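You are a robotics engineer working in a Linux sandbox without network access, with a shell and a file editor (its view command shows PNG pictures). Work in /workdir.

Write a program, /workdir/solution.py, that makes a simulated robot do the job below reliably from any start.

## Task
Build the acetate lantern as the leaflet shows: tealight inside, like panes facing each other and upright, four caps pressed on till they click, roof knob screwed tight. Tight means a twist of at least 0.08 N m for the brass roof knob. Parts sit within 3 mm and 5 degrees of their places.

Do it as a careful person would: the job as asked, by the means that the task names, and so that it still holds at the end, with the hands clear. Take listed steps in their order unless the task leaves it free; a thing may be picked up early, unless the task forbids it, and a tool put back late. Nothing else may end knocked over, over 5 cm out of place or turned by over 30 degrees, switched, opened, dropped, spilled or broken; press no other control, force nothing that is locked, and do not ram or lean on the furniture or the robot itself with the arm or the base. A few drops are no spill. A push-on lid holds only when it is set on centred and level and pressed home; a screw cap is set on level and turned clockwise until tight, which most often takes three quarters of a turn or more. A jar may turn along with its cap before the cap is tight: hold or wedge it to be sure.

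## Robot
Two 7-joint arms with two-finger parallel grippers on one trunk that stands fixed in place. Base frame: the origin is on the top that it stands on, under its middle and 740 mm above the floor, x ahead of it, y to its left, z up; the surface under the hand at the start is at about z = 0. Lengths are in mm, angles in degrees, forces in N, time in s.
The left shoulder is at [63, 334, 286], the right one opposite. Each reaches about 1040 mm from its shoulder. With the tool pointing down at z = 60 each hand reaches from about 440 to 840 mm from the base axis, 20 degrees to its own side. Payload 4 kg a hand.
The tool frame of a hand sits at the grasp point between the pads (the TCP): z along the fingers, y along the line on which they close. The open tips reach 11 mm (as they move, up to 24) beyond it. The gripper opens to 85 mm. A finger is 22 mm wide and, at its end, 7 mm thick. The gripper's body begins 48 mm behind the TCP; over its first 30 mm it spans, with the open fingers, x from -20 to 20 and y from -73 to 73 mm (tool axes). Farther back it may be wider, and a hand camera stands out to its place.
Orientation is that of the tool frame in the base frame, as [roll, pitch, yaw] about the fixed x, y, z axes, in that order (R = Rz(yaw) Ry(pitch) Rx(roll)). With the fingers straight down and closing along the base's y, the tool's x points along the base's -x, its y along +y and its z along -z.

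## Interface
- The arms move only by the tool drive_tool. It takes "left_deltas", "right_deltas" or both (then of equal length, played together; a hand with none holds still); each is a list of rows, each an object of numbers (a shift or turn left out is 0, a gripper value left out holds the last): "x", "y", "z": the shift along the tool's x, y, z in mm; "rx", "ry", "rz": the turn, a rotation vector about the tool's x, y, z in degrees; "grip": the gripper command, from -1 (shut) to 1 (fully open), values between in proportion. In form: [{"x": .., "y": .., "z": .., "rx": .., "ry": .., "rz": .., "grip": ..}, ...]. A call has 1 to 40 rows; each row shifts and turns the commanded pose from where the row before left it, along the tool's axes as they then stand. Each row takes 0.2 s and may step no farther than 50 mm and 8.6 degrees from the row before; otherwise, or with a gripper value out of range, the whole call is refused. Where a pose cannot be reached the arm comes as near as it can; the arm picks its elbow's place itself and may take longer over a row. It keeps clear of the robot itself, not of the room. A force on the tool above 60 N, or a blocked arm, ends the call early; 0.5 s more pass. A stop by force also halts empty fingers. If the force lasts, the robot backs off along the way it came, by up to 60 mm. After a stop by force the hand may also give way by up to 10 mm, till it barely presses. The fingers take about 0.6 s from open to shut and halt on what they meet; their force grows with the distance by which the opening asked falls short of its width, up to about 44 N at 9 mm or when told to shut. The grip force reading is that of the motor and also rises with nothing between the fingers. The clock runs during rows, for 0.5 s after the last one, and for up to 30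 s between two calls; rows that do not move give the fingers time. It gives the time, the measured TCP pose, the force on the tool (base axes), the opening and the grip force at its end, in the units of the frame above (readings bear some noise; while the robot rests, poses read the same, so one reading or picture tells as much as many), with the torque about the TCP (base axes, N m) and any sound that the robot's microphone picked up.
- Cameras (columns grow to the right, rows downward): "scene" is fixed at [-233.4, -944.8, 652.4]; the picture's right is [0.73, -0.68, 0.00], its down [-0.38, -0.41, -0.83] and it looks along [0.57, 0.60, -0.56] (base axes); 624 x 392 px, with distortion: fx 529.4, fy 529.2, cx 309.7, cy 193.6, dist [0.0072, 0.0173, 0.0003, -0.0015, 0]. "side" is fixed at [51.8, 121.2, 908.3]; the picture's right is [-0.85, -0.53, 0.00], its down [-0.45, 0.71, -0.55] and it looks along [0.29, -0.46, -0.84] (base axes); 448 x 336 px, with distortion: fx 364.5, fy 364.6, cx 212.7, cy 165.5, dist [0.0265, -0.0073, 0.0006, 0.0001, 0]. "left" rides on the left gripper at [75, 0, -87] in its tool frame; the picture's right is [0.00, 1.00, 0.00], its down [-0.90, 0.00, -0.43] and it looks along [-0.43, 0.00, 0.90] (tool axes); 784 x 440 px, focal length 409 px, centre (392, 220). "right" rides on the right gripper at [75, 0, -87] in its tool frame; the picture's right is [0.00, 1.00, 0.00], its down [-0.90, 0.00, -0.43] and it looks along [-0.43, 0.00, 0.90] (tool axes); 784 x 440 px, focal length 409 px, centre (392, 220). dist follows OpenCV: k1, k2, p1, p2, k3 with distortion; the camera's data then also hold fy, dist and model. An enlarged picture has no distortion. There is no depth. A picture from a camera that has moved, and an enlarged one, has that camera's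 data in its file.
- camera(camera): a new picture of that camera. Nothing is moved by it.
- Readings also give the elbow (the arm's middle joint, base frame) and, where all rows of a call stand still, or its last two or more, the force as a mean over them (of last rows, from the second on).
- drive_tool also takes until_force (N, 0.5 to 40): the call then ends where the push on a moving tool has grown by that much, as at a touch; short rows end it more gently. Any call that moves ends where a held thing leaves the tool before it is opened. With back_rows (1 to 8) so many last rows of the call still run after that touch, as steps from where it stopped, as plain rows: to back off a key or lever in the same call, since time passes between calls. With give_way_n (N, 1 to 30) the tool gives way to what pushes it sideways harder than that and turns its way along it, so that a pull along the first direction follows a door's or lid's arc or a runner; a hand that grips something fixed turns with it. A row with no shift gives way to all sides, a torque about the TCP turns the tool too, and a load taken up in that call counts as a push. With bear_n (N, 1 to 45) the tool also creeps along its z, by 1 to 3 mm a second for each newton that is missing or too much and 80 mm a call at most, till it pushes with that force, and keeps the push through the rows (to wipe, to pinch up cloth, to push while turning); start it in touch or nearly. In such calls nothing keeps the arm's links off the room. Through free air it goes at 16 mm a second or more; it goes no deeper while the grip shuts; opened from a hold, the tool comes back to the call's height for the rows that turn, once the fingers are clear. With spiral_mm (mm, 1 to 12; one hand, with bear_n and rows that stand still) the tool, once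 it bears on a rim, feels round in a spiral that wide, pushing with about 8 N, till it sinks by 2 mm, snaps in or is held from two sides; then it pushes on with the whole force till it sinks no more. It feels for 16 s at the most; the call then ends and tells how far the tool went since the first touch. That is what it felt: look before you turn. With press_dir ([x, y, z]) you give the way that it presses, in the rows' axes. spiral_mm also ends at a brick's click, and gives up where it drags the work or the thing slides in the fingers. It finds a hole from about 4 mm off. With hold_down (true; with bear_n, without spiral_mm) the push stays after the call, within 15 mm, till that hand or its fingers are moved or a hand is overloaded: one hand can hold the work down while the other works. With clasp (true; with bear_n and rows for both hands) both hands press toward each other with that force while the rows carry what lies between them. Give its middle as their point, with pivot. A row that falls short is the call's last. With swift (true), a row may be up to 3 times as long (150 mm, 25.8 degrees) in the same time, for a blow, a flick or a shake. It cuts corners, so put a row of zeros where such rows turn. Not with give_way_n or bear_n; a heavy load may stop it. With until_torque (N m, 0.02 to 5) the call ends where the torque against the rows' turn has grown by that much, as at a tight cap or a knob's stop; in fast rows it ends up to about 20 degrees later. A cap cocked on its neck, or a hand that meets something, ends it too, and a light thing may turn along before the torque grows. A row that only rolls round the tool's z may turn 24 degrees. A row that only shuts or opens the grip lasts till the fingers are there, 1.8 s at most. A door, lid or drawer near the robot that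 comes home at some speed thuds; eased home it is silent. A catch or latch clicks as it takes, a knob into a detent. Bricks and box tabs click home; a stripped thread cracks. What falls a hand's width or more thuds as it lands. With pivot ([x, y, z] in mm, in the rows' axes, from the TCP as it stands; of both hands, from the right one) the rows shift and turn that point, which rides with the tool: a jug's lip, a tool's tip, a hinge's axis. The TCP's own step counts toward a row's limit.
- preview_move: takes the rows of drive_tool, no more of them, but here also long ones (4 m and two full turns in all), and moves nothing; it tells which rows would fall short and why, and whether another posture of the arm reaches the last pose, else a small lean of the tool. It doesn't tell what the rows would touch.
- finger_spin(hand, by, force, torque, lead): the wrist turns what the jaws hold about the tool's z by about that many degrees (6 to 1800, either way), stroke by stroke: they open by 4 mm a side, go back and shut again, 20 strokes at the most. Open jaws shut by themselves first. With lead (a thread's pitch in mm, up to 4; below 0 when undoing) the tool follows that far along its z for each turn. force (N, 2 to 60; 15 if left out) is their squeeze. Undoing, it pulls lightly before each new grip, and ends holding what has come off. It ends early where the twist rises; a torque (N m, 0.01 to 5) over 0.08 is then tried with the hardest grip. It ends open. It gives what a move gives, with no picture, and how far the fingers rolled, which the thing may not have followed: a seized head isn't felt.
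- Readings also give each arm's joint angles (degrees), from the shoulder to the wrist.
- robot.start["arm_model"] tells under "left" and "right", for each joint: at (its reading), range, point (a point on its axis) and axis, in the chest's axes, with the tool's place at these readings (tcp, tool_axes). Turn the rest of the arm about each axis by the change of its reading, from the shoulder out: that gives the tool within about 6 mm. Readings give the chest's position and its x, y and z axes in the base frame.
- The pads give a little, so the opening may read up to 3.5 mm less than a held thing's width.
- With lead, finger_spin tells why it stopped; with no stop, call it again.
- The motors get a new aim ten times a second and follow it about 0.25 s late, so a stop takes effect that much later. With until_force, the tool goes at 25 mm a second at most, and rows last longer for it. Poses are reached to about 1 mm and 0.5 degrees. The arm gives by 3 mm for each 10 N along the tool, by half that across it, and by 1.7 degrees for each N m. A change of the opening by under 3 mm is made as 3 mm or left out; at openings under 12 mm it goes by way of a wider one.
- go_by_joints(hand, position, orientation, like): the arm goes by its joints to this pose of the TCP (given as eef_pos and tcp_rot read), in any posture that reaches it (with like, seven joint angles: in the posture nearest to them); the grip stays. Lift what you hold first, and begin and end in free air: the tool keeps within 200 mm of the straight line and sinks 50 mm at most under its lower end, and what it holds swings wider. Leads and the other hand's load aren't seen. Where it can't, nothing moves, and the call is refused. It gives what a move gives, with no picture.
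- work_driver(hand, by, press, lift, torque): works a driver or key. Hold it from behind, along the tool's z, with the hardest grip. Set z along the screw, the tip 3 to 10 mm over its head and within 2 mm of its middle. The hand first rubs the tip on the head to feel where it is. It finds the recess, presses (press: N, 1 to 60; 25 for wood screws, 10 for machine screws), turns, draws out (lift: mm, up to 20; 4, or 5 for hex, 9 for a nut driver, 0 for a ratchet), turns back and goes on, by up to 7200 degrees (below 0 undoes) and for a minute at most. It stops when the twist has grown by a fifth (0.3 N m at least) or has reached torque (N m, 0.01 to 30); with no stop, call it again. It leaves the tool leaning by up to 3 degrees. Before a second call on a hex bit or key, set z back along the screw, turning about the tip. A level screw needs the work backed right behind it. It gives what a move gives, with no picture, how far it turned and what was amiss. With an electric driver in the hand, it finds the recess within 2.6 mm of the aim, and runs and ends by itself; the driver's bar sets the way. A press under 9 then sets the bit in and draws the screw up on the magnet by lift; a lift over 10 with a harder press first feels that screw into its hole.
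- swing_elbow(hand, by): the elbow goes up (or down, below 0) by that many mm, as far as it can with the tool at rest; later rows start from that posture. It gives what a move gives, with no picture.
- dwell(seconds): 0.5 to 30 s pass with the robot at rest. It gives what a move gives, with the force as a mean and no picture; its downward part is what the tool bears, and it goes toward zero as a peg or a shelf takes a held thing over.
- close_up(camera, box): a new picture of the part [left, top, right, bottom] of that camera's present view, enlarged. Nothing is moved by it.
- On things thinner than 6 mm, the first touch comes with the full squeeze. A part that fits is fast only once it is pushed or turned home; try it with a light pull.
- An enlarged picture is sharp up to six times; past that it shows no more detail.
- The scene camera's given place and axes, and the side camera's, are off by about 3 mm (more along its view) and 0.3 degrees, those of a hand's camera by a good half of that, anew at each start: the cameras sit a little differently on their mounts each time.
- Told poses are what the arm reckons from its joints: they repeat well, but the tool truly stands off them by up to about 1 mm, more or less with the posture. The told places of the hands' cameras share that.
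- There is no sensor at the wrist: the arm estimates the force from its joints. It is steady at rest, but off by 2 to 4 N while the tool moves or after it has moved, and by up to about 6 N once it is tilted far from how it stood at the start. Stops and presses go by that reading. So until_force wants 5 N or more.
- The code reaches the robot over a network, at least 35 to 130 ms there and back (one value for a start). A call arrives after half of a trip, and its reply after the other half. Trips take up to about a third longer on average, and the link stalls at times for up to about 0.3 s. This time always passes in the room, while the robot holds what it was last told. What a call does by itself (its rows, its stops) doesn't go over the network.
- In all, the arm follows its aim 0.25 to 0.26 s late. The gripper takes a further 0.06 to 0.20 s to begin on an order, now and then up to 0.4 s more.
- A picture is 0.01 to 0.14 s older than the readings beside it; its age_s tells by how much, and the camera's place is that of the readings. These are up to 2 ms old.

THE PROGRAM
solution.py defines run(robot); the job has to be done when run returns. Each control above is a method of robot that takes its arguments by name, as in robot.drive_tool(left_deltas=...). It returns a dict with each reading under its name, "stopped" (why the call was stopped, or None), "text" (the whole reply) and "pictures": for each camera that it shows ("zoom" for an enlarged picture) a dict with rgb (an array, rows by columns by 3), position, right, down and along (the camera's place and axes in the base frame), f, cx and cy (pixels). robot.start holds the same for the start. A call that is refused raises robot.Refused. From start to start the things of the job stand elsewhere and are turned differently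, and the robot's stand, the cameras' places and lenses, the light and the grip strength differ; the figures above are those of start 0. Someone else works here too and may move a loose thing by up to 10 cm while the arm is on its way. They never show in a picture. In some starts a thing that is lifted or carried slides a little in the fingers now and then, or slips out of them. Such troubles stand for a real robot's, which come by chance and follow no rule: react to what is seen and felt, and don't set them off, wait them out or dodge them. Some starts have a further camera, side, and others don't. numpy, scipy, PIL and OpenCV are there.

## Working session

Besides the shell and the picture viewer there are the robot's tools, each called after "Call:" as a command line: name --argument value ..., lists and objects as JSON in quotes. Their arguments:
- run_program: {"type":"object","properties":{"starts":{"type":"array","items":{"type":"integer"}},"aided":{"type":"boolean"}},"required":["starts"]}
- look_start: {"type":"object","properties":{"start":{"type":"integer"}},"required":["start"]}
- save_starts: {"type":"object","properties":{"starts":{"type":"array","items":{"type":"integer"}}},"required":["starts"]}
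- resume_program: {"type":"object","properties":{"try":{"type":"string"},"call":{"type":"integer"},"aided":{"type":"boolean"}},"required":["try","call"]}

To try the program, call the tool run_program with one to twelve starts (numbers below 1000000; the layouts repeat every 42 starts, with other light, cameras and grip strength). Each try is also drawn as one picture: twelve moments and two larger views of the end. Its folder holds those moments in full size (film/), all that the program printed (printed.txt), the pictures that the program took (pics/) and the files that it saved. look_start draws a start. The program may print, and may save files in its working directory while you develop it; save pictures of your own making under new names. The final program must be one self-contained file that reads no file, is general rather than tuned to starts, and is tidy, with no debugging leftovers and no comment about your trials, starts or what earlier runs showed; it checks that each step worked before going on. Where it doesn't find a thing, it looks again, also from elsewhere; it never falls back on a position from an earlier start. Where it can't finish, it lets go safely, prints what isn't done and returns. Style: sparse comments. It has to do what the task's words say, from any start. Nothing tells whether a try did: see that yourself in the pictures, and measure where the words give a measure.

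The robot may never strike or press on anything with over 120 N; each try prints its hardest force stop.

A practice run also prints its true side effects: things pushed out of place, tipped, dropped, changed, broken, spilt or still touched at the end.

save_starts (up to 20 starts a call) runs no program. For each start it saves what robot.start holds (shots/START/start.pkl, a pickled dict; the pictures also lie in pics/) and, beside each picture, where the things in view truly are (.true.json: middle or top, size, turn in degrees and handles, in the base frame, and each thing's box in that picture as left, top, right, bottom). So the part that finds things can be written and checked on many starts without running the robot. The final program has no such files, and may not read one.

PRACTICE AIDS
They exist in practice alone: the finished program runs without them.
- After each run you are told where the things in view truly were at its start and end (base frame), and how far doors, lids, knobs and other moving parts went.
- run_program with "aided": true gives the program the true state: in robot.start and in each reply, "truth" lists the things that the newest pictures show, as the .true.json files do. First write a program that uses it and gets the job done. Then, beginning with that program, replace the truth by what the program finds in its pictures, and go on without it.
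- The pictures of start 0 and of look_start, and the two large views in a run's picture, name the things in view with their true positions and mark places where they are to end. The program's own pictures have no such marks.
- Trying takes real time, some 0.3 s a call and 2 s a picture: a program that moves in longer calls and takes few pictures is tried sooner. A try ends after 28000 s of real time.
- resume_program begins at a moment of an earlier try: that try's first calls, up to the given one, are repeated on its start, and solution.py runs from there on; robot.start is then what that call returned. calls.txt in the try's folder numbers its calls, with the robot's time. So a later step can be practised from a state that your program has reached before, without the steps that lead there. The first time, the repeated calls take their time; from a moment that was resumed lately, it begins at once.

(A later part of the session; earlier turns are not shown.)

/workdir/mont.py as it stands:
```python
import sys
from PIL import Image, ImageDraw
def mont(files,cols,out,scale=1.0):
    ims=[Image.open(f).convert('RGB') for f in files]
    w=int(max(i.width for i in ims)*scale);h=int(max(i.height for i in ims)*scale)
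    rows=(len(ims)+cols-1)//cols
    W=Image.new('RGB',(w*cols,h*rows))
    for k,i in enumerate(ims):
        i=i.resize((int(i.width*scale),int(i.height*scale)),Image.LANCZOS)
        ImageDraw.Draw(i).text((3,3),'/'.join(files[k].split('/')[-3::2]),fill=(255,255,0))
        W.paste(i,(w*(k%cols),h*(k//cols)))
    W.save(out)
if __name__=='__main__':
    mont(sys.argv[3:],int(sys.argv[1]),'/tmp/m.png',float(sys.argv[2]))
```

View /tmp/m.png

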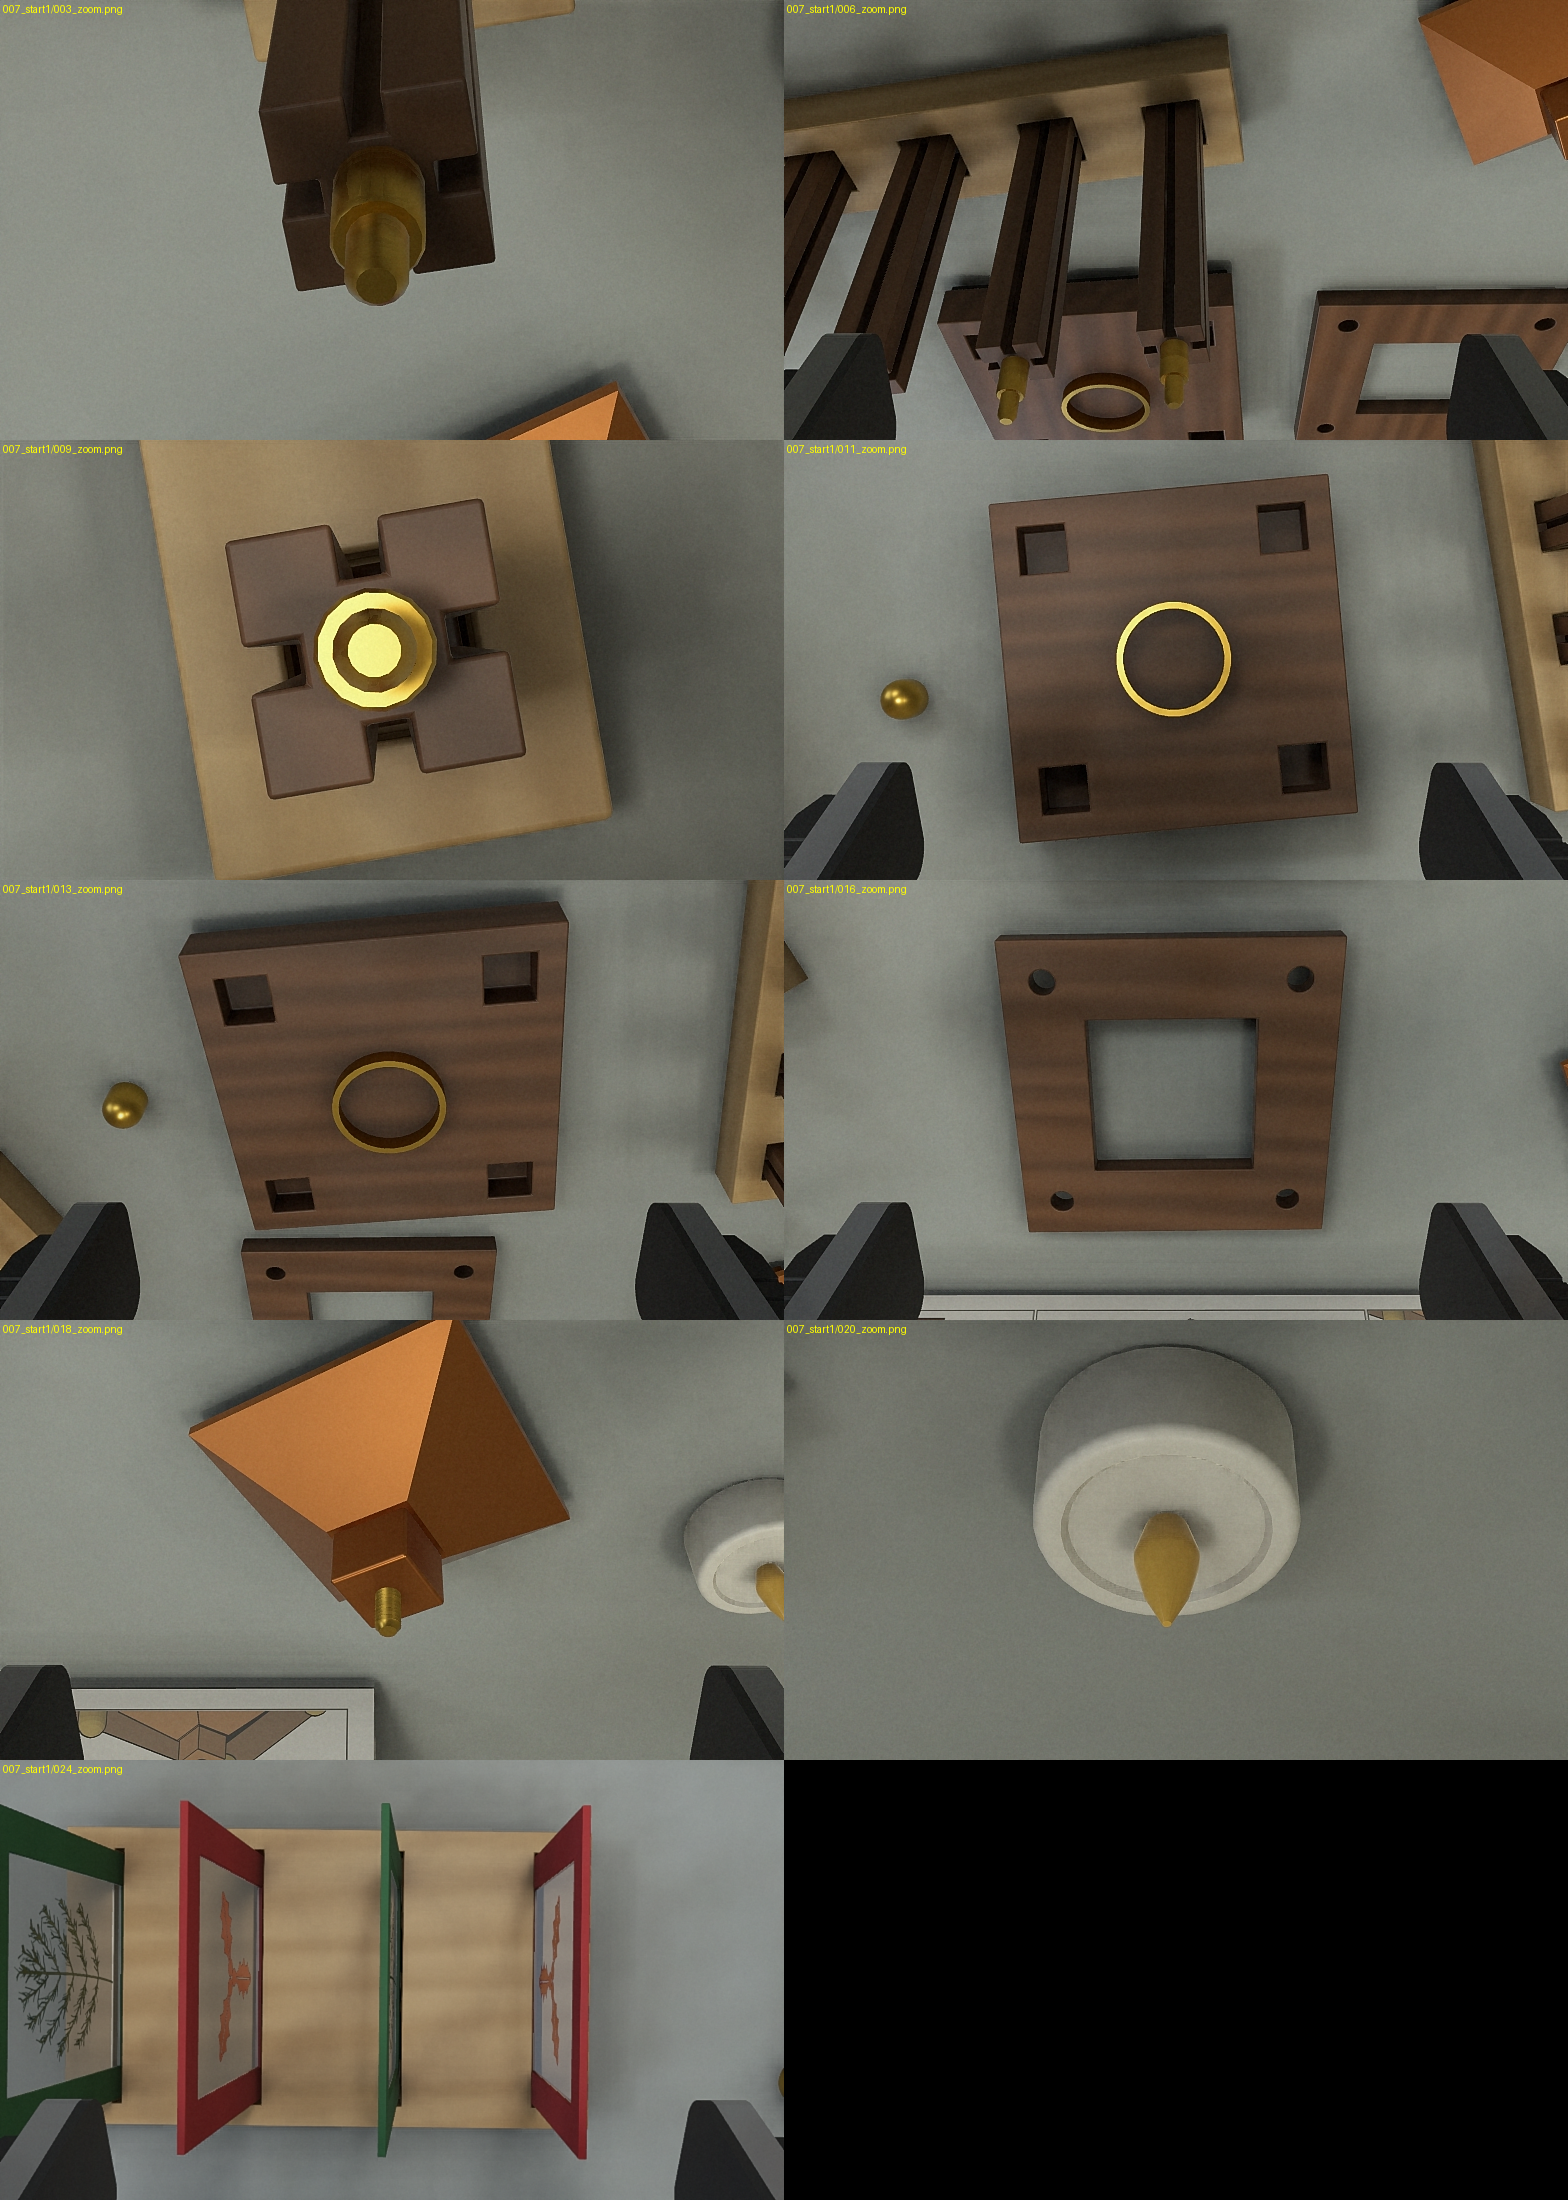

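```bash
mkdir -p /workdir/dev; cd /workdir; cat > dev/base0.py <<'E'
import numpy as np, cv2, time, os
from scipy.spatial.transform import Rotation as Rot
np.set_printoptions(precision=2,suppress=True,linewidth=150)
CAM=np.array([75,0,-87.]); AL=np.array([-0.431,0,0.9023])
def eul(a): return Rot.from_euler('xyz',a,degrees=True).as_matrix()
def pose(r,h): return np.array(r[h+'_eef_pos']), eul(r[h+'_tcp_rot'])
def rows_to(p0,R0,p1,R1,step=45,turn=8,n=None):
    rv=Rot.from_matrix(R0.T@R1).as_rotvec(degrees=True)
    n=n or max(1,int(np.ceil(max(np.linalg.norm(p1-p0)/step,np.linalg.norm(rv)/turn))))
    out=[];R=R0
    for i in range(n):
        d=R.T@(p1-p0)/n
        out.append(dict(zip(('x','y','z','rx','ry','rz'),map(float,[*d,*(rv/n)]))))
        R=R@Rot.from_rotvec(rv/n,degrees=True).as_matrix()
    return out
def look(robot,hand,eye,target,z=2,up=(0,0,1)):
    eye=np.array(eye,float);a=np.array(target)-eye;a/=np.linalg.norm(a)
    r=np.cross(np.array(up),a);r/=np.linalg.norm(r);d=np.cross(a,r)
    C=np.array([[0,1,0],[-0.9023,0,-0.431],AL]).T
    R=np.array([r,d,a]).T@C.T
    p=eye-R@CAM
    try: robot.go_by_joints(hand=hand,position=[float(v) for v in p],orientation=[float(v) for v in Rot.from_matrix(R).as_euler('xyz',degrees=True)])
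    except robot.Refused as e:
        print('refused',target,e); return
    if z: zoom(robot,hand,z)
def zoom(robot,hand,z,c=(392,220)):
    w,h=392/z,220/z
    return robot.close_up(camera=hand,box=[c[0]-w,c[1]-h,c[0]+w,c[1]+h])
E
cat dev/base0.py - > solution.py <<'E'
def run(robot):
    r=robot.start; h='left'
    t=time.time()
    p,R=pose(r,h); cp,cR=p.copy(),R.copy()
    def show(tag,r):
        p,R=pose(r,h); print(tag,'t',r['t'],'err',p-cp,Rot.from_matrix(R@cR.T).as_rotvec(degrees=True),'F',r[h+'_ft_force'],r[h+'_ft_torque'],'rt %.1f'%(time.time()-t))
    for d in ([0,0,10],[0,0,0],[0,0,0],[.3,0,0],[.3,0,0],[.3,0,0],[0,.3,0],[0,.3,0],[0,-.3,0],[0,-.3,0],[0,0,-.3],[-150,-60,0],[0,0,0],[0,0,-60],[0,0,-5],[0,0,-5],[0,0,40],[1,0,0],[-1,0,0],[-1,0,0]):
        r=robot.drive_tool(left_deltas=rows_to(cp,cR,cp+d,cR)); cp=cp+d; show(d,r)
    r=robot.dwell(seconds=1); show('dwell',r)
    r=robot.dwell(seconds=3); show('dwell',r)
    print(robot.preview_move(left_deltas=rows_to(cp,cR,np.array([100,200,60.]),cR)))
    print(robot.preview_move(left_deltas=rows_to(cp,cR,np.array([300,-500,160.]),cR)))
    print(robot.preview_move(left_deltas=[{'z':10}]))
    print(robot.preview_move(left_deltas=[{'rz':170},{'rz':170}]))
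    r=robot.go_by_joints(hand='right',position=[350,-300,250],orientation=[180,0,180],like=[0,10,0,100,0,70,90]); print(r['text'])
    look(robot,'left',[350,30,330],[350,-300,350],1)
    r=robot.go_by_joints(hand='right',position=[350,-300,250],orientation=[180,0,90],like=[0,10,0,100,0,70,0]); print(r['text'])
    robot.camera(camera='left')
    for g in (0,-0.5,-1):
        r=robot.drive_tool(right_deltas=[{'grip':g}]); print(g,r['right_width'],r['right_finger_force'],r['t'])
        zoom(robot,'left',2,(392,160))
    robot.camera(camera='right')
E
```

```text
(no output)
```

Call:
run_program --starts '[1]'

```text
start 1: the program ran to its end; ended at 47 s after 38 calls; force stops 0; side effects: none; picture: runs/008_start1/film.png
truly, at the start (base frame, mm): lantern base middle [274.0, 7.0, 17.0], turned -85.0 degrees; lantern post middle [173.0, 156.0, 72.0], turned -80.0 degrees; lantern post middle [219.0, 164.0, 72.0], turned -80.0 degrees; lantern post middle [264.0, 172.0, 72.0], turned -80.0 degrees; lantern post middle [309.0, 180.0, 72.0], turned -80.0 degrees; battery tealight middle [471.0, 306.0, 18.0], turned 13.0 degrees; green lantern pane middle [353.0, -215.0, 55.0], turned -67.0 degrees; green lantern pane middle [264.0, -252.0, 55.0], turned -67.0 degrees; red lantern pane middle [309.0, -233.0, 55.0], turned -67.0 degrees; red lantern pane middle [397.0, -197.0, 55.0], turned -67.0 degrees; lantern top frame middle [443.0, -2.0, 5.0], turned -89.0 degrees; copper lantern roof middle [443.0, 200.0, 31.0], turned 118.0 degrees; gold post cap middle [506.0, -191.0, 9.0], turned 129.0 degrees; gold post cap middle [405.0, -367.0, 9.0], turned -121.0 degrees; gold post cap middle [322.0, -391.0, 9.0], turned -39.0 degrees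; gold post cap middle [292.0, -107.0, 9.0], turned 132.0 degrees
truly, at the end (base frame, mm): lantern base middle [274.0, 7.0, 17.0], turned -85.0 degrees; lantern post middle [173.0, 156.0, 72.0], turned -80.0 degrees; lantern post middle [219.0, 164.0, 72.0], turned -80.0 degrees; lantern post middle [264.0, 172.0, 72.0], turned -80.0 degrees; lantern post middle [309.0, 180.0, 72.0], turned -80.0 degrees; battery tealight middle [471.0, 306.0, 18.0], turned 13.0 degrees; green lantern pane middle [353.0, -215.0, 55.0], turned -67.0 degrees; green lantern pane middle [264.0, -252.0, 55.0], turned -67.0 degrees; red lantern pane middle [309.0, -233.0, 55.0], turned -67.0 degrees; red lantern pane middle [397.0, -197.0, 55.0], turned -67.0 degrees; lantern top frame middle [443.0, -2.0, 5.0], turned -89.0 degrees; copper lantern roof middle [443.0, 200.0, 31.0], turned 118.0 degrees; gold post cap middle [506.0, -191.0, 9.0], turned 129.0 degrees; gold post cap middle [405.0, -367.0, 9.0], turned -121.0 degrees; gold post cap middle [322.0, -391.0, 9.0], turned -39.0 degrees; gold post cap middle [292.0, -107.0, 9.0], turned 132.0 degrees
 shoulder); short by 41.0 mm and 0.0 degrees; no clear posture reaches the last pose from here; it does with the tool turned by [0.0, 30.0, 0.0] degrees about the base axes)', 'pictures': {}}
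{'stopped': None, 'text': 'left hand would fall short: row 6, 7, 8, 9, 10, 11, 12 (row 6: the arm would meet the other arm; short by 27.0 mm and 0.0 degrees; no clear posture reaches the last pose from here)', 'left hand would fall short': 'row 6, 7, 8, 9, 10, 11, 12 (row 6: the arm would meet the other arm; short by 27.0 mm and 0.0 degrees; no clear posture reaches the last pose from here)', 'pictures': {}}
{'stopped': None, 'text': 'every row is in reach', 'every row is in reach': '', 'pictures': {}}
{'stopped': None, 'text': 'left hand would fall short: row 1, 2 (row 1: joint 6, 7 at its end (1 is at the shoulder); short by 2.0 mm and 51.0 degrees; another posture of the arm reaches the last pose)', 'left hand would fall short': 'row 1, 2 (row 1: joint 6, 7 at its end (1 is at the shoulder); short by 2.0 mm and 51.0 degrees; another posture of the arm reaches the last pose)', 'pictures': {}}
t: 29.5
left_eef_pos: [300.9, 28.4, 260.8]
left_tcp_rot: [180.0, 0.0, 179.9]
left_ft_force: [1.2, 1.0, -1.5]
left_ft_torque: [-0.19, 0.16, 0.02]
left_width: 85.2
left_finger_force: 0.2
left_joint angles: [25.3, 16.4, -33.3, 99.1, 9.6, 67.4, 118.8]
left_elbow: [167.0, 285.9, 689.9]
right_eef_pos: [349.9, -300.4, 250.4]
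right_tcp_rot: [-179.8, -0.1, 179.9]
right_ft_force: [-1.1, -0.1, -0.2]
right_ft_torque: [-0.03, -0.14, -0.07]
right_width: 85.2
right_finger_force: 0.0
right_joint angles: [-60.6, 10.8, -74.9, 114.4, 11.9, 63.4, 160.5]
right_elbow: [87.0, -398.0, 700.0]
chest position: [-0.1, 0.0, 285.8]
chest axes: [[1.0, 0.0, 0.0], [0.0, 1.0, 0.0], [0.0, 0.0, 1.0]]
t: 43.9
left_eef_pos: [350.1, -79.4, 367.1]
left_tcp_rot: [179.5, 67.9, 89.4]
left_ft_force: [1.5, -0.6, -0.2]
left_ft_torque: [-0.1, -0.07, -0.38]
left_width: 85.2
left_finger_force: 0.0
left_joint angles: [13.8, 12.1, -10.5, 121.1, -87.1, 56.4, -52.0]
left_elbow: [145.8, 315.1, 696.9]
right_eef_pos: [350.1, -299.8, 249.6]
right_tcp_rot: [-179.8, 0.2, 89.9]
right_ft_force: [-1.4, 0.3, -0.2]
right_ft_torque: [-0.15, -0.18, -0.07]
right_width: 85.2
right_finger_force: 0.2
right_joint angles: [-53.8, 7.7, -65.1, 114.5, 8.0, 62.7, 75.1]
right_elbow: [83.2, -376.1, 704.0]
chest position: [-0.1, 0.0, 285.8]
chest axes: [[1.0, 0.0, 0.0], [0.0, 1.0, 0.0], [0.0, 0.0, 1.0]]
0 42.4 0.0 45.1
-0.5 21.6 0.0 46.1
-1 0.0 33.9 47.3
```

```bash
cd /workdir; cat runs/008_start1/printed.txt | cut -c1-700 | head -26; python3 mont.py 2 1 $(ls runs/008_start1/pics/*.png | grep -v 000_)
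```

```text
[0, 0, 10] t 0.8 err [-0.1  0.   0.1] [0. 0. 0.] F [0.5, 0.7, -0.8] [-0.29, 0.08, -0.08] rt 0.7
[0, 0, 0] t 1.5 err [-0.1 -0.1  0. ] [0. 0. 0.] F [0.5, 0.6, -0.7] [-0.28, 0.07, -0.09] rt 1.6
[0, 0, 0] t 2.4 err [-0.1 -0.1  0. ] [0. 0. 0.] F [0.6, 0.6, -0.7] [-0.28, 0.08, -0.09] rt 2.4
[0.3, 0, 0] t 3.1 err [-0.4 -0.1  0. ] [0. 0. 0.] F [0.6, 0.6, -0.8] [-0.27, 0.08, -0.1] rt 3.2
[0.3, 0, 0] t 3.9 err [-0.7 -0.1  0. ] [0. 0. 0.] F [0.5, 0.6, -0.8] [-0.27, 0.08, -0.09] rt 4.4
[0.3, 0, 0] t 4.6 err [ 0.1  0.4 -0.2] [0. 0. 0.] F [0.4, 0.5, -0.7] [-0.26, 0.08, -0.03] rt 5.9
[0, 0.3, 0] t 5.4 err [-0.   0.  -0.2] [0. 0. 0.] F [0.4, 0.4, -0.7] [-0.26, 0.08, -0.03] rt 6.9
[0, 0.3, 0] t 6.1 err [-0.  -0.2 -0.2] [0. 0. 0.] F [0.3, 0.5, -0.7] [-0.27, 0.07, -0.03] rt 8.9
[0, -0.3, 0] t 6.9 err [-0.   0.1 -0.2] [0. 0. 0.] F [0.3, 0.4, -0.7] [-0.26, 0.07, -0.03] rt 9.8
[0, -0.3, 0] t 7.6 err [-0.   0.4 -0.2] [0. 0. 0.] F [0.3, 0.5, -0.7] [-0.26, 0.07, -0.03] rt 10.8
[0, 0, -0.3] t 8.3 err [-0.   0.3  0.1] [0. 0. 0.] F [0.3, 0.4, -0.7] [-0.25, 0.07, -0.02] rt 11.7
[-150, -60, 0] t 9.8 err [-0.9  0.2  0.3] [ 0.1 -0.1 -0.1] F [1.4, 1.7, -0.3] [-0.32, 0.32, 0.02] rt 13.1
[0, 0, 0] t 10.6 err [-0.3  0.   0.2] [0. 0. 0.] F [1.4, 1.7, -0.4] [-0.31, 0.32, 0.03] rt 14.0
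[0, 0, -60] t 11.5 err [-0.   0.3 -0.4] [ 0.1  0.1 -0.1] F [0.6, -0.1, -1.0] [-0.05, 0.1, -0.01] rt 15.7
[0, 0, -5] t 12.3 err [ 0.3  0.3 -0.2] [-0.  -0.  -0.1] F [1.0, -0.7, -0.6] [0.11, 0.22, 0.06] rt 16.7
[0, 0, -5] t 13.0 err [0.1 0.7 0.2] [ 0.1  0.1 -0.1] F [0.5, -0.1, -0.3] [-0.01, 0.19, -0.01] rt 18.2
[0, 0, 40] t 13.8 err [-0.2  0.6 -0.2] [-0.1  0.   0. ] F [1.3, 1.0, -1.8] [-0.27, 0.08, 0.0] rt 19.6
[1, 0, 0] t 14.5 err [-0.3  0.4 -0.5] [0. 0. 0.] F [1.0, 0.7, -1.7] [-0.19, 0.11, 0.03] rt 20.7
[-1, 0, 0] t 15.2 err [-0.5  0.  -0.8] [ 0.   0.1 -0. ] F [1.1, 0.8, -1.6] [-0.17, 0.13, 0.05] rt 21.7
[-1, 0, 0] t 16.0 err [ 0.3  0.  -0.7] [0. 0. 0.] F [1.3, 1.0, -1.5] [-0.19, 0.14, 0.05] rt 22.6
dwell t 17.5 err [-0.3 -0.4 -0.5] [0. 0. 0.] F [1.2, 1.0, -1.4] [-0.19, 0.17, 0.03] rt 24.9
dwell t 21.1 err [-0.3 -0.4 -0.5] [-0.  -0.  -0.1] F [1.2, 1.0, -1.5] [-0.19, 0.16, 0.03] rt 27.5
{'stopped': None, 'text': 'left hand would fall short: row 7, 8 (row 7: joint 4 at its end (1 is at the shoulder); short by 41.0 mm and 0.0 degrees; no clear posture reaches the last pose from here; it does with the tool turned by [0.0, 30.0, 0.0] degrees about the base axes)', 'left hand would fall short': 'row 7, 8 (row 7: joint 4 at its end (1 is at the shoulder); short by 41.0 mm and 0.0 degrees; no clear posture reaches the last pose from here; it does with the tool turned by [0.0, 30.0, 0.0] degrees about the base axes)', 'pictures': {}}
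{'stopped': None, 'text': 'left hand would fall short: row 6, 7, 8, 9, 10, 11, 12 (row 6: the arm would meet the other arm; short by 27.0 mm and 0.0 degrees; no clear posture reaches the last pose from here)', 'left hand would fall short': 'row 6, 7, 8, 9, 10, 11, 12 (row 6: the arm would meet the other arm; short by 27.0 mm and 0.0 degrees; no clear posture reaches the last pose from here)', 'pictures': {}}
{'stopped': None, 'text': 'every row is in reach', 'every row is in reach': '', 'pictures': {}}
{'stopped': None, 'text': 'left hand would fall short: row 1, 2 (row 1: joint 6, 7 at its end (1 is at the shoulder); short by 2.0 mm and 51.0 degrees; another posture of the arm reaches the last pose)', 'left hand would fall short': 'row 1, 2 (row 1: joint 6, 7 at its end (1 is at the shoulder); short by 2.0 mm and 51.0 degrees; another posture of the arm reaches the last pose)', 'pictures': {}}
```

View /tmp/m.png

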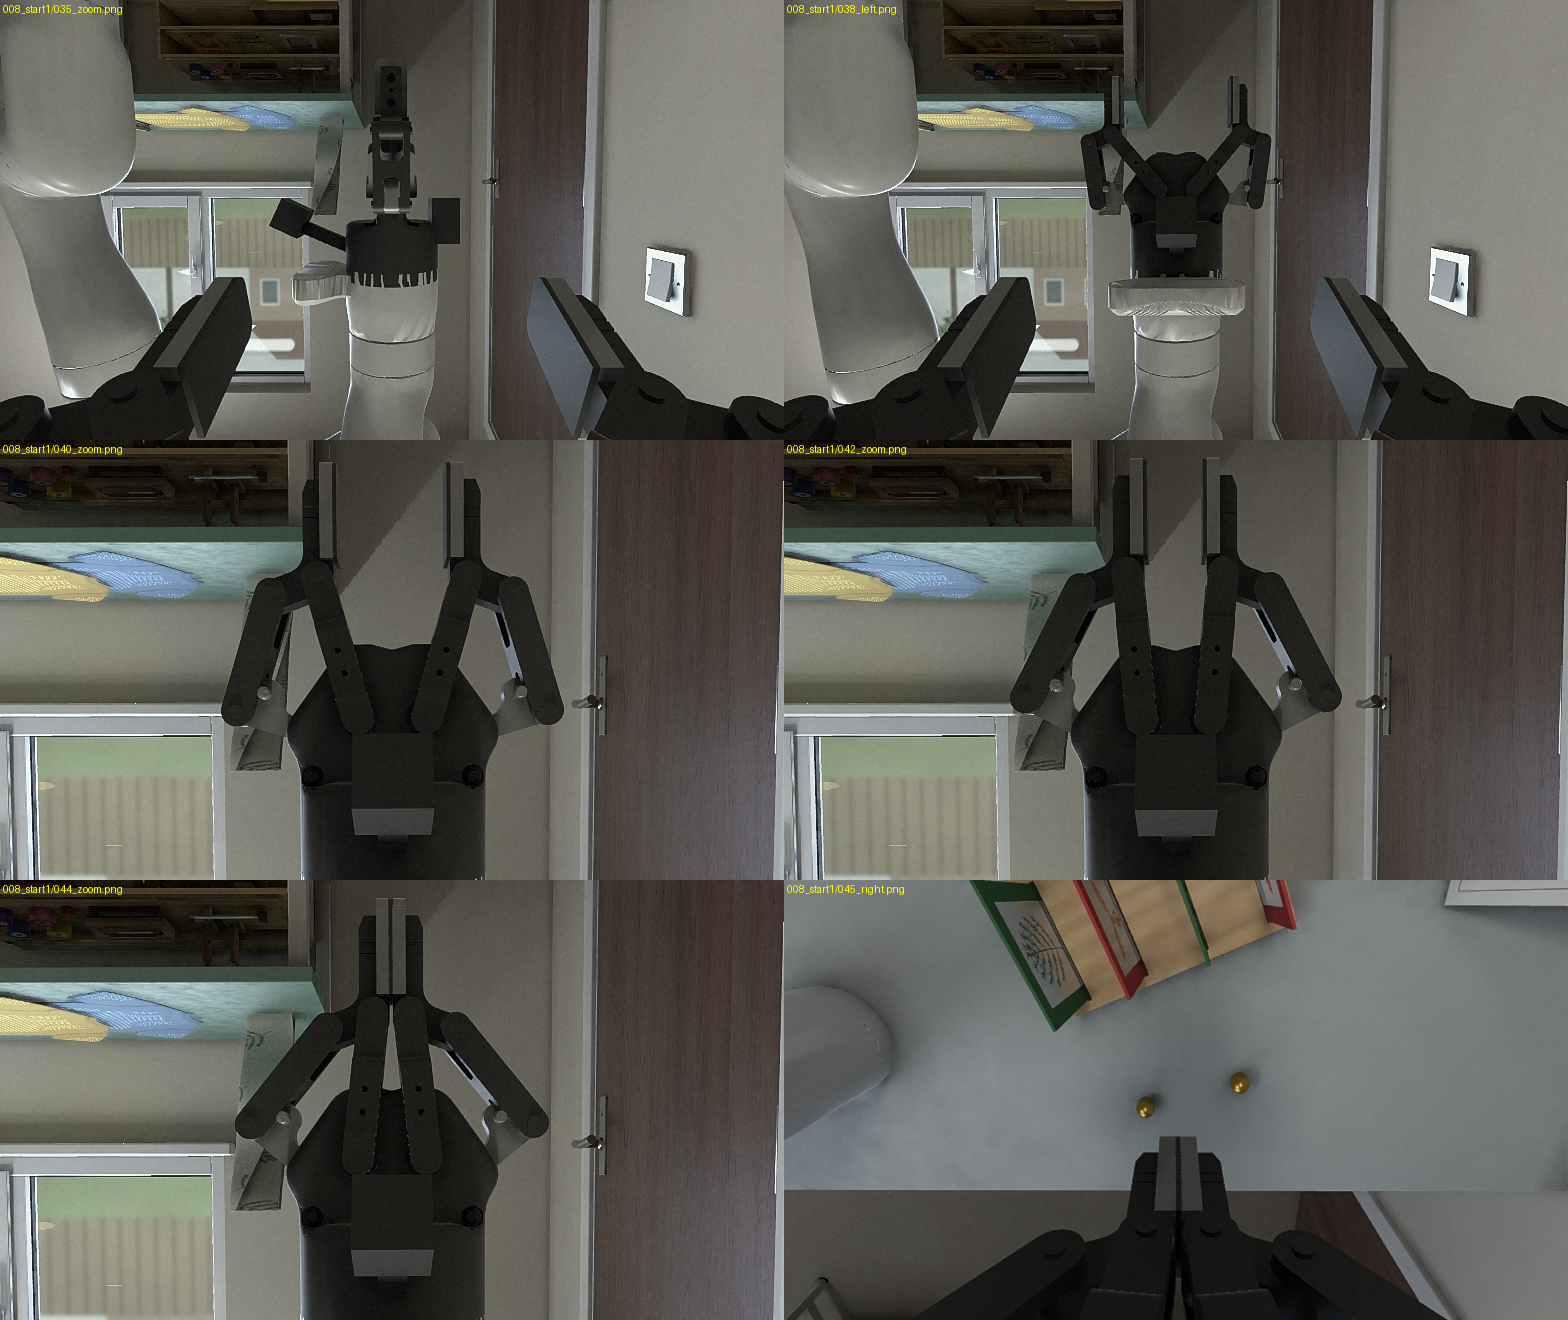

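```bash
cd /workdir; python3 - <<'E'
import pickle,numpy as np,cv2
d=pickle.load(open('shots/1/start.pkl','rb'))
p=d['pictures']['left']
cv2.imwrite('/tmp/m.png',p['rgb'][:,:,::-1])
print({k:v for k,v in p.items() if k!='rgb'})
p=d['pictures']['scene']
u,v=975-624,154
r=p['along']+p['right']*(u-p['cx'])/p['f']+p['down']*(v-p['cy'])/p['f']
print(p['position']+r*(15-p['position'][2])/r[2])
E
```

```text
{'position': array([376.6,  88.5, 368.6]), 'right': array([1.e-03, 1.e+00, 6.e-04]), 'down': array([ 0.9032, -0.0011,  0.4294]), 'along': array([ 4.294e-01,  2.000e-04, -9.032e-01]), 'f': 409.2, 'cx': 392.0, 'cy': 220.0, 'age_s': 0.084}
[334.20532233 241.87781685  15.        ]
```

View /tmp/m.png

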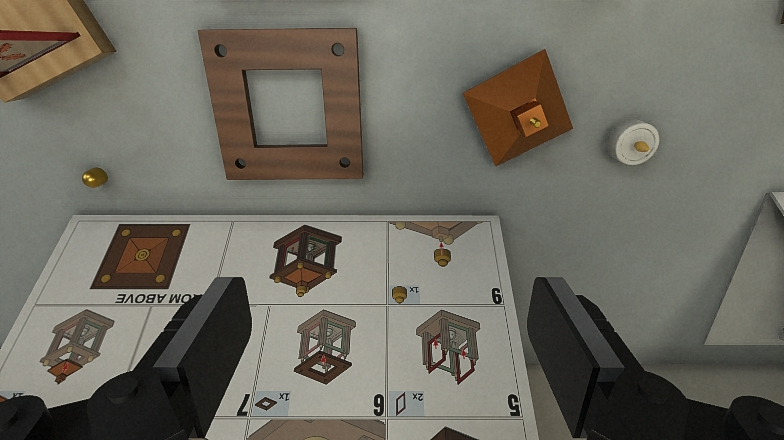

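```bash
cd /workdir; cat dev/base0.py - > solution.py <<'E'
def run(robot):
    st={'r':robot.start}
    cp,cR=pose(robot.start,'left'); st['p']=cp; st['R']=cR
    def go(p,e,g=None,**k):
        R=eul(e); p=np.array(p,float)
        rows=rows_to(st['p'],st['R'],p,R)
        if g is not None: rows[0]['grip']=g/42.5-1
        r=robot.drive_tool(left_deltas=rows,**k); st['p'],st['R']=p,R
        if r['stopped']: print('stopped',r['stopped'])
        return r
    def grip(w):
        r=robot.drive_tool(left_deltas=[{'grip':w/42.5-1}]); print('width',r['left_width'],r['left_finger_force'])
    robot.go_by_joints(hand='right',position=[350,-350,300],orientation=[180,0,180],like=[0,10,0,100,0,70,90])
    look(robot,'right',[330,-150,250],[330,100,250],0)
    def show(name,xyz,yaw,open_,off,zs,zz):
        print(name)
        go([xyz[0],xyz[1],300],[180,0,yaw],open_); go(xyz,[180,0,yaw]); grip(0)
        go([xyz[0],xyz[1],300],[180,0,yaw])
        for o,z in zip(off,zs):
            go([330,50,250+o],[180,0,-90]); zoom(robot,'right',z)
        R=eul([180,55,-90]); p=np.array([330,50,250])-R[:,2]*off[-1]
        go(p,[180,55,-90]); zoom(robot,'right',zz)
        go([330,50,300],[180,0,-90]); go([xyz[0],xyz[1],300],[180,0,yaw]); go(np.array(xyz)+[0,0,20],[180,0,yaw]); go(np.array(xyz)+[0,0,1],[180,0,yaw],until_force=8); grip(open_);go([xyz[0],xyz[1],300],[180,0,yaw])
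    show('post',[309,180,115],-170,40,[-10,100],[6,6],6)
    show('roof',[443,200,61],-62,50,[30],[3.5],3)
    show('knob',[334,242,28],-90,60,[14],[6],6)
    show('tea',[471,306,30],-90,60,[12],[6],6)
    show('cap',[292,-107,26],-90,40,[17],[6],6)
E
```

```text
(no output)
```

Call:
run_program --starts '[1]'

```text
start 1: the program ran to its end; ended at 130 s after 74 calls; force stops 1, the hardest at 64 N; side effects: none; picture: runs/009_start1/film.png
truly, at the start (base frame, mm): lantern base middle [274.0, 7.0, 17.0], turned -85.0 degrees; lantern post middle [173.0, 156.0, 72.0], turned -80.0 degrees; lantern post middle [219.0, 164.0, 72.0], turned -80.0 degrees; lantern post middle [264.0, 172.0, 72.0], turned -80.0 degrees; lantern post middle [309.0, 180.0, 72.0], turned -80.0 degrees; battery tealight middle [471.0, 306.0, 18.0], turned 13.0 degrees; green lantern pane middle [353.0, -215.0, 55.0], turned -67.0 degrees; green lantern pane middle [264.0, -252.0, 55.0], turned -67.0 degrees; red lantern pane middle [309.0, -233.0, 55.0], turned -67.0 degrees; red lantern pane middle [397.0, -197.0, 55.0], turned -67.0 degrees; lantern top frame middle [443.0, -2.0, 5.0], turned -89.0 degrees; copper lantern roof middle [443.0, 200.0, 31.0], turned 118.0 degrees; gold post cap middle [506.0, -191.0, 9.0], turned 129.0 degrees; gold post cap middle [405.0, -367.0, 9.0], turned -121.0 degrees; gold post cap middle [322.0, -391.0, 9.0], turned -39.0 degrees; gold post cap middle [292.0, -107.0, 9.0], turned 132.0 degrees
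truly, at the end (base frame, mm): lantern base middle [274.0, 7.0, 17.0], turned -85.0 degrees; lantern post middle [173.0, 156.0, 72.0], turned -80.0 degrees; lantern post middle [219.0, 164.0, 72.0], turned -80.0 degrees; lantern post middle [264.0, 171.0, 72.0], turned -80.0 degrees; lantern post middle [299.0, 182.0, 31.0], turned -25.0 degrees; battery tealight middle [471.0, 306.0, 18.0], turned 13.0 degrees; green lantern pane middle [353.0, -215.0, 55.0], turned -67.0 degrees; green lantern pane middle [264.0, -252.0, 55.0], turned -67.0 degrees; red lantern pane middle [309.0, -233.0, 55.0], turned -67.0 degrees; red lantern pane middle [397.0, -197.0, 55.0], turned -67.0 degrees; lantern top frame middle [443.0, -2.0, 5.0], turned -89.0 degrees; copper lantern roof middle [444.0, 197.0, 31.0], turned 117.0 degrees; gold post cap middle [506.0, -191.0, 9.0], turned 129.0 degrees; gold post cap middle [405.0, -367.0, 9.0], turned -121.0 degrees; gold post cap middle [322.0, -391.0, 9.0], turned -39.0 degrees; gold post cap middle [292.0, -107.0, 9.0], turned 132.0 degrees
post
width 18.0 42.0
stopped stopped in row 1 (left hand): the force on the tool changed by as much as was asked; the commanded pose now lies on the row's line, as far along as the tool got
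width 40.0 0.1
roof
width 0.0 31.5
width 49.6 0.1
knob
stopped stopped in row 7 (left hand): the force on the tool passed its limit at 64 N (the readings are from after the stop); the commanded pose is now the measured one
width 26.8 29.7
width 62.0 1.1
tea
width 0.0 33.8
width 60.0 0.1
cap
stopped stopped in row 6 (right hand): the arm was blocked (hand on the other arm); the commanded pose is now the measured one
width 0.0 33.7
width 39.6 0.1
```

```bash
cd /workdir; python3 mont.py 2 1 $(ls runs/009_start1/pics/*.png | grep -v 000_); python3 -c "
from PIL import Image
im=Image.open('/tmp/m.png'); print(im.size)"
```

```text
(1568, 2640)
```

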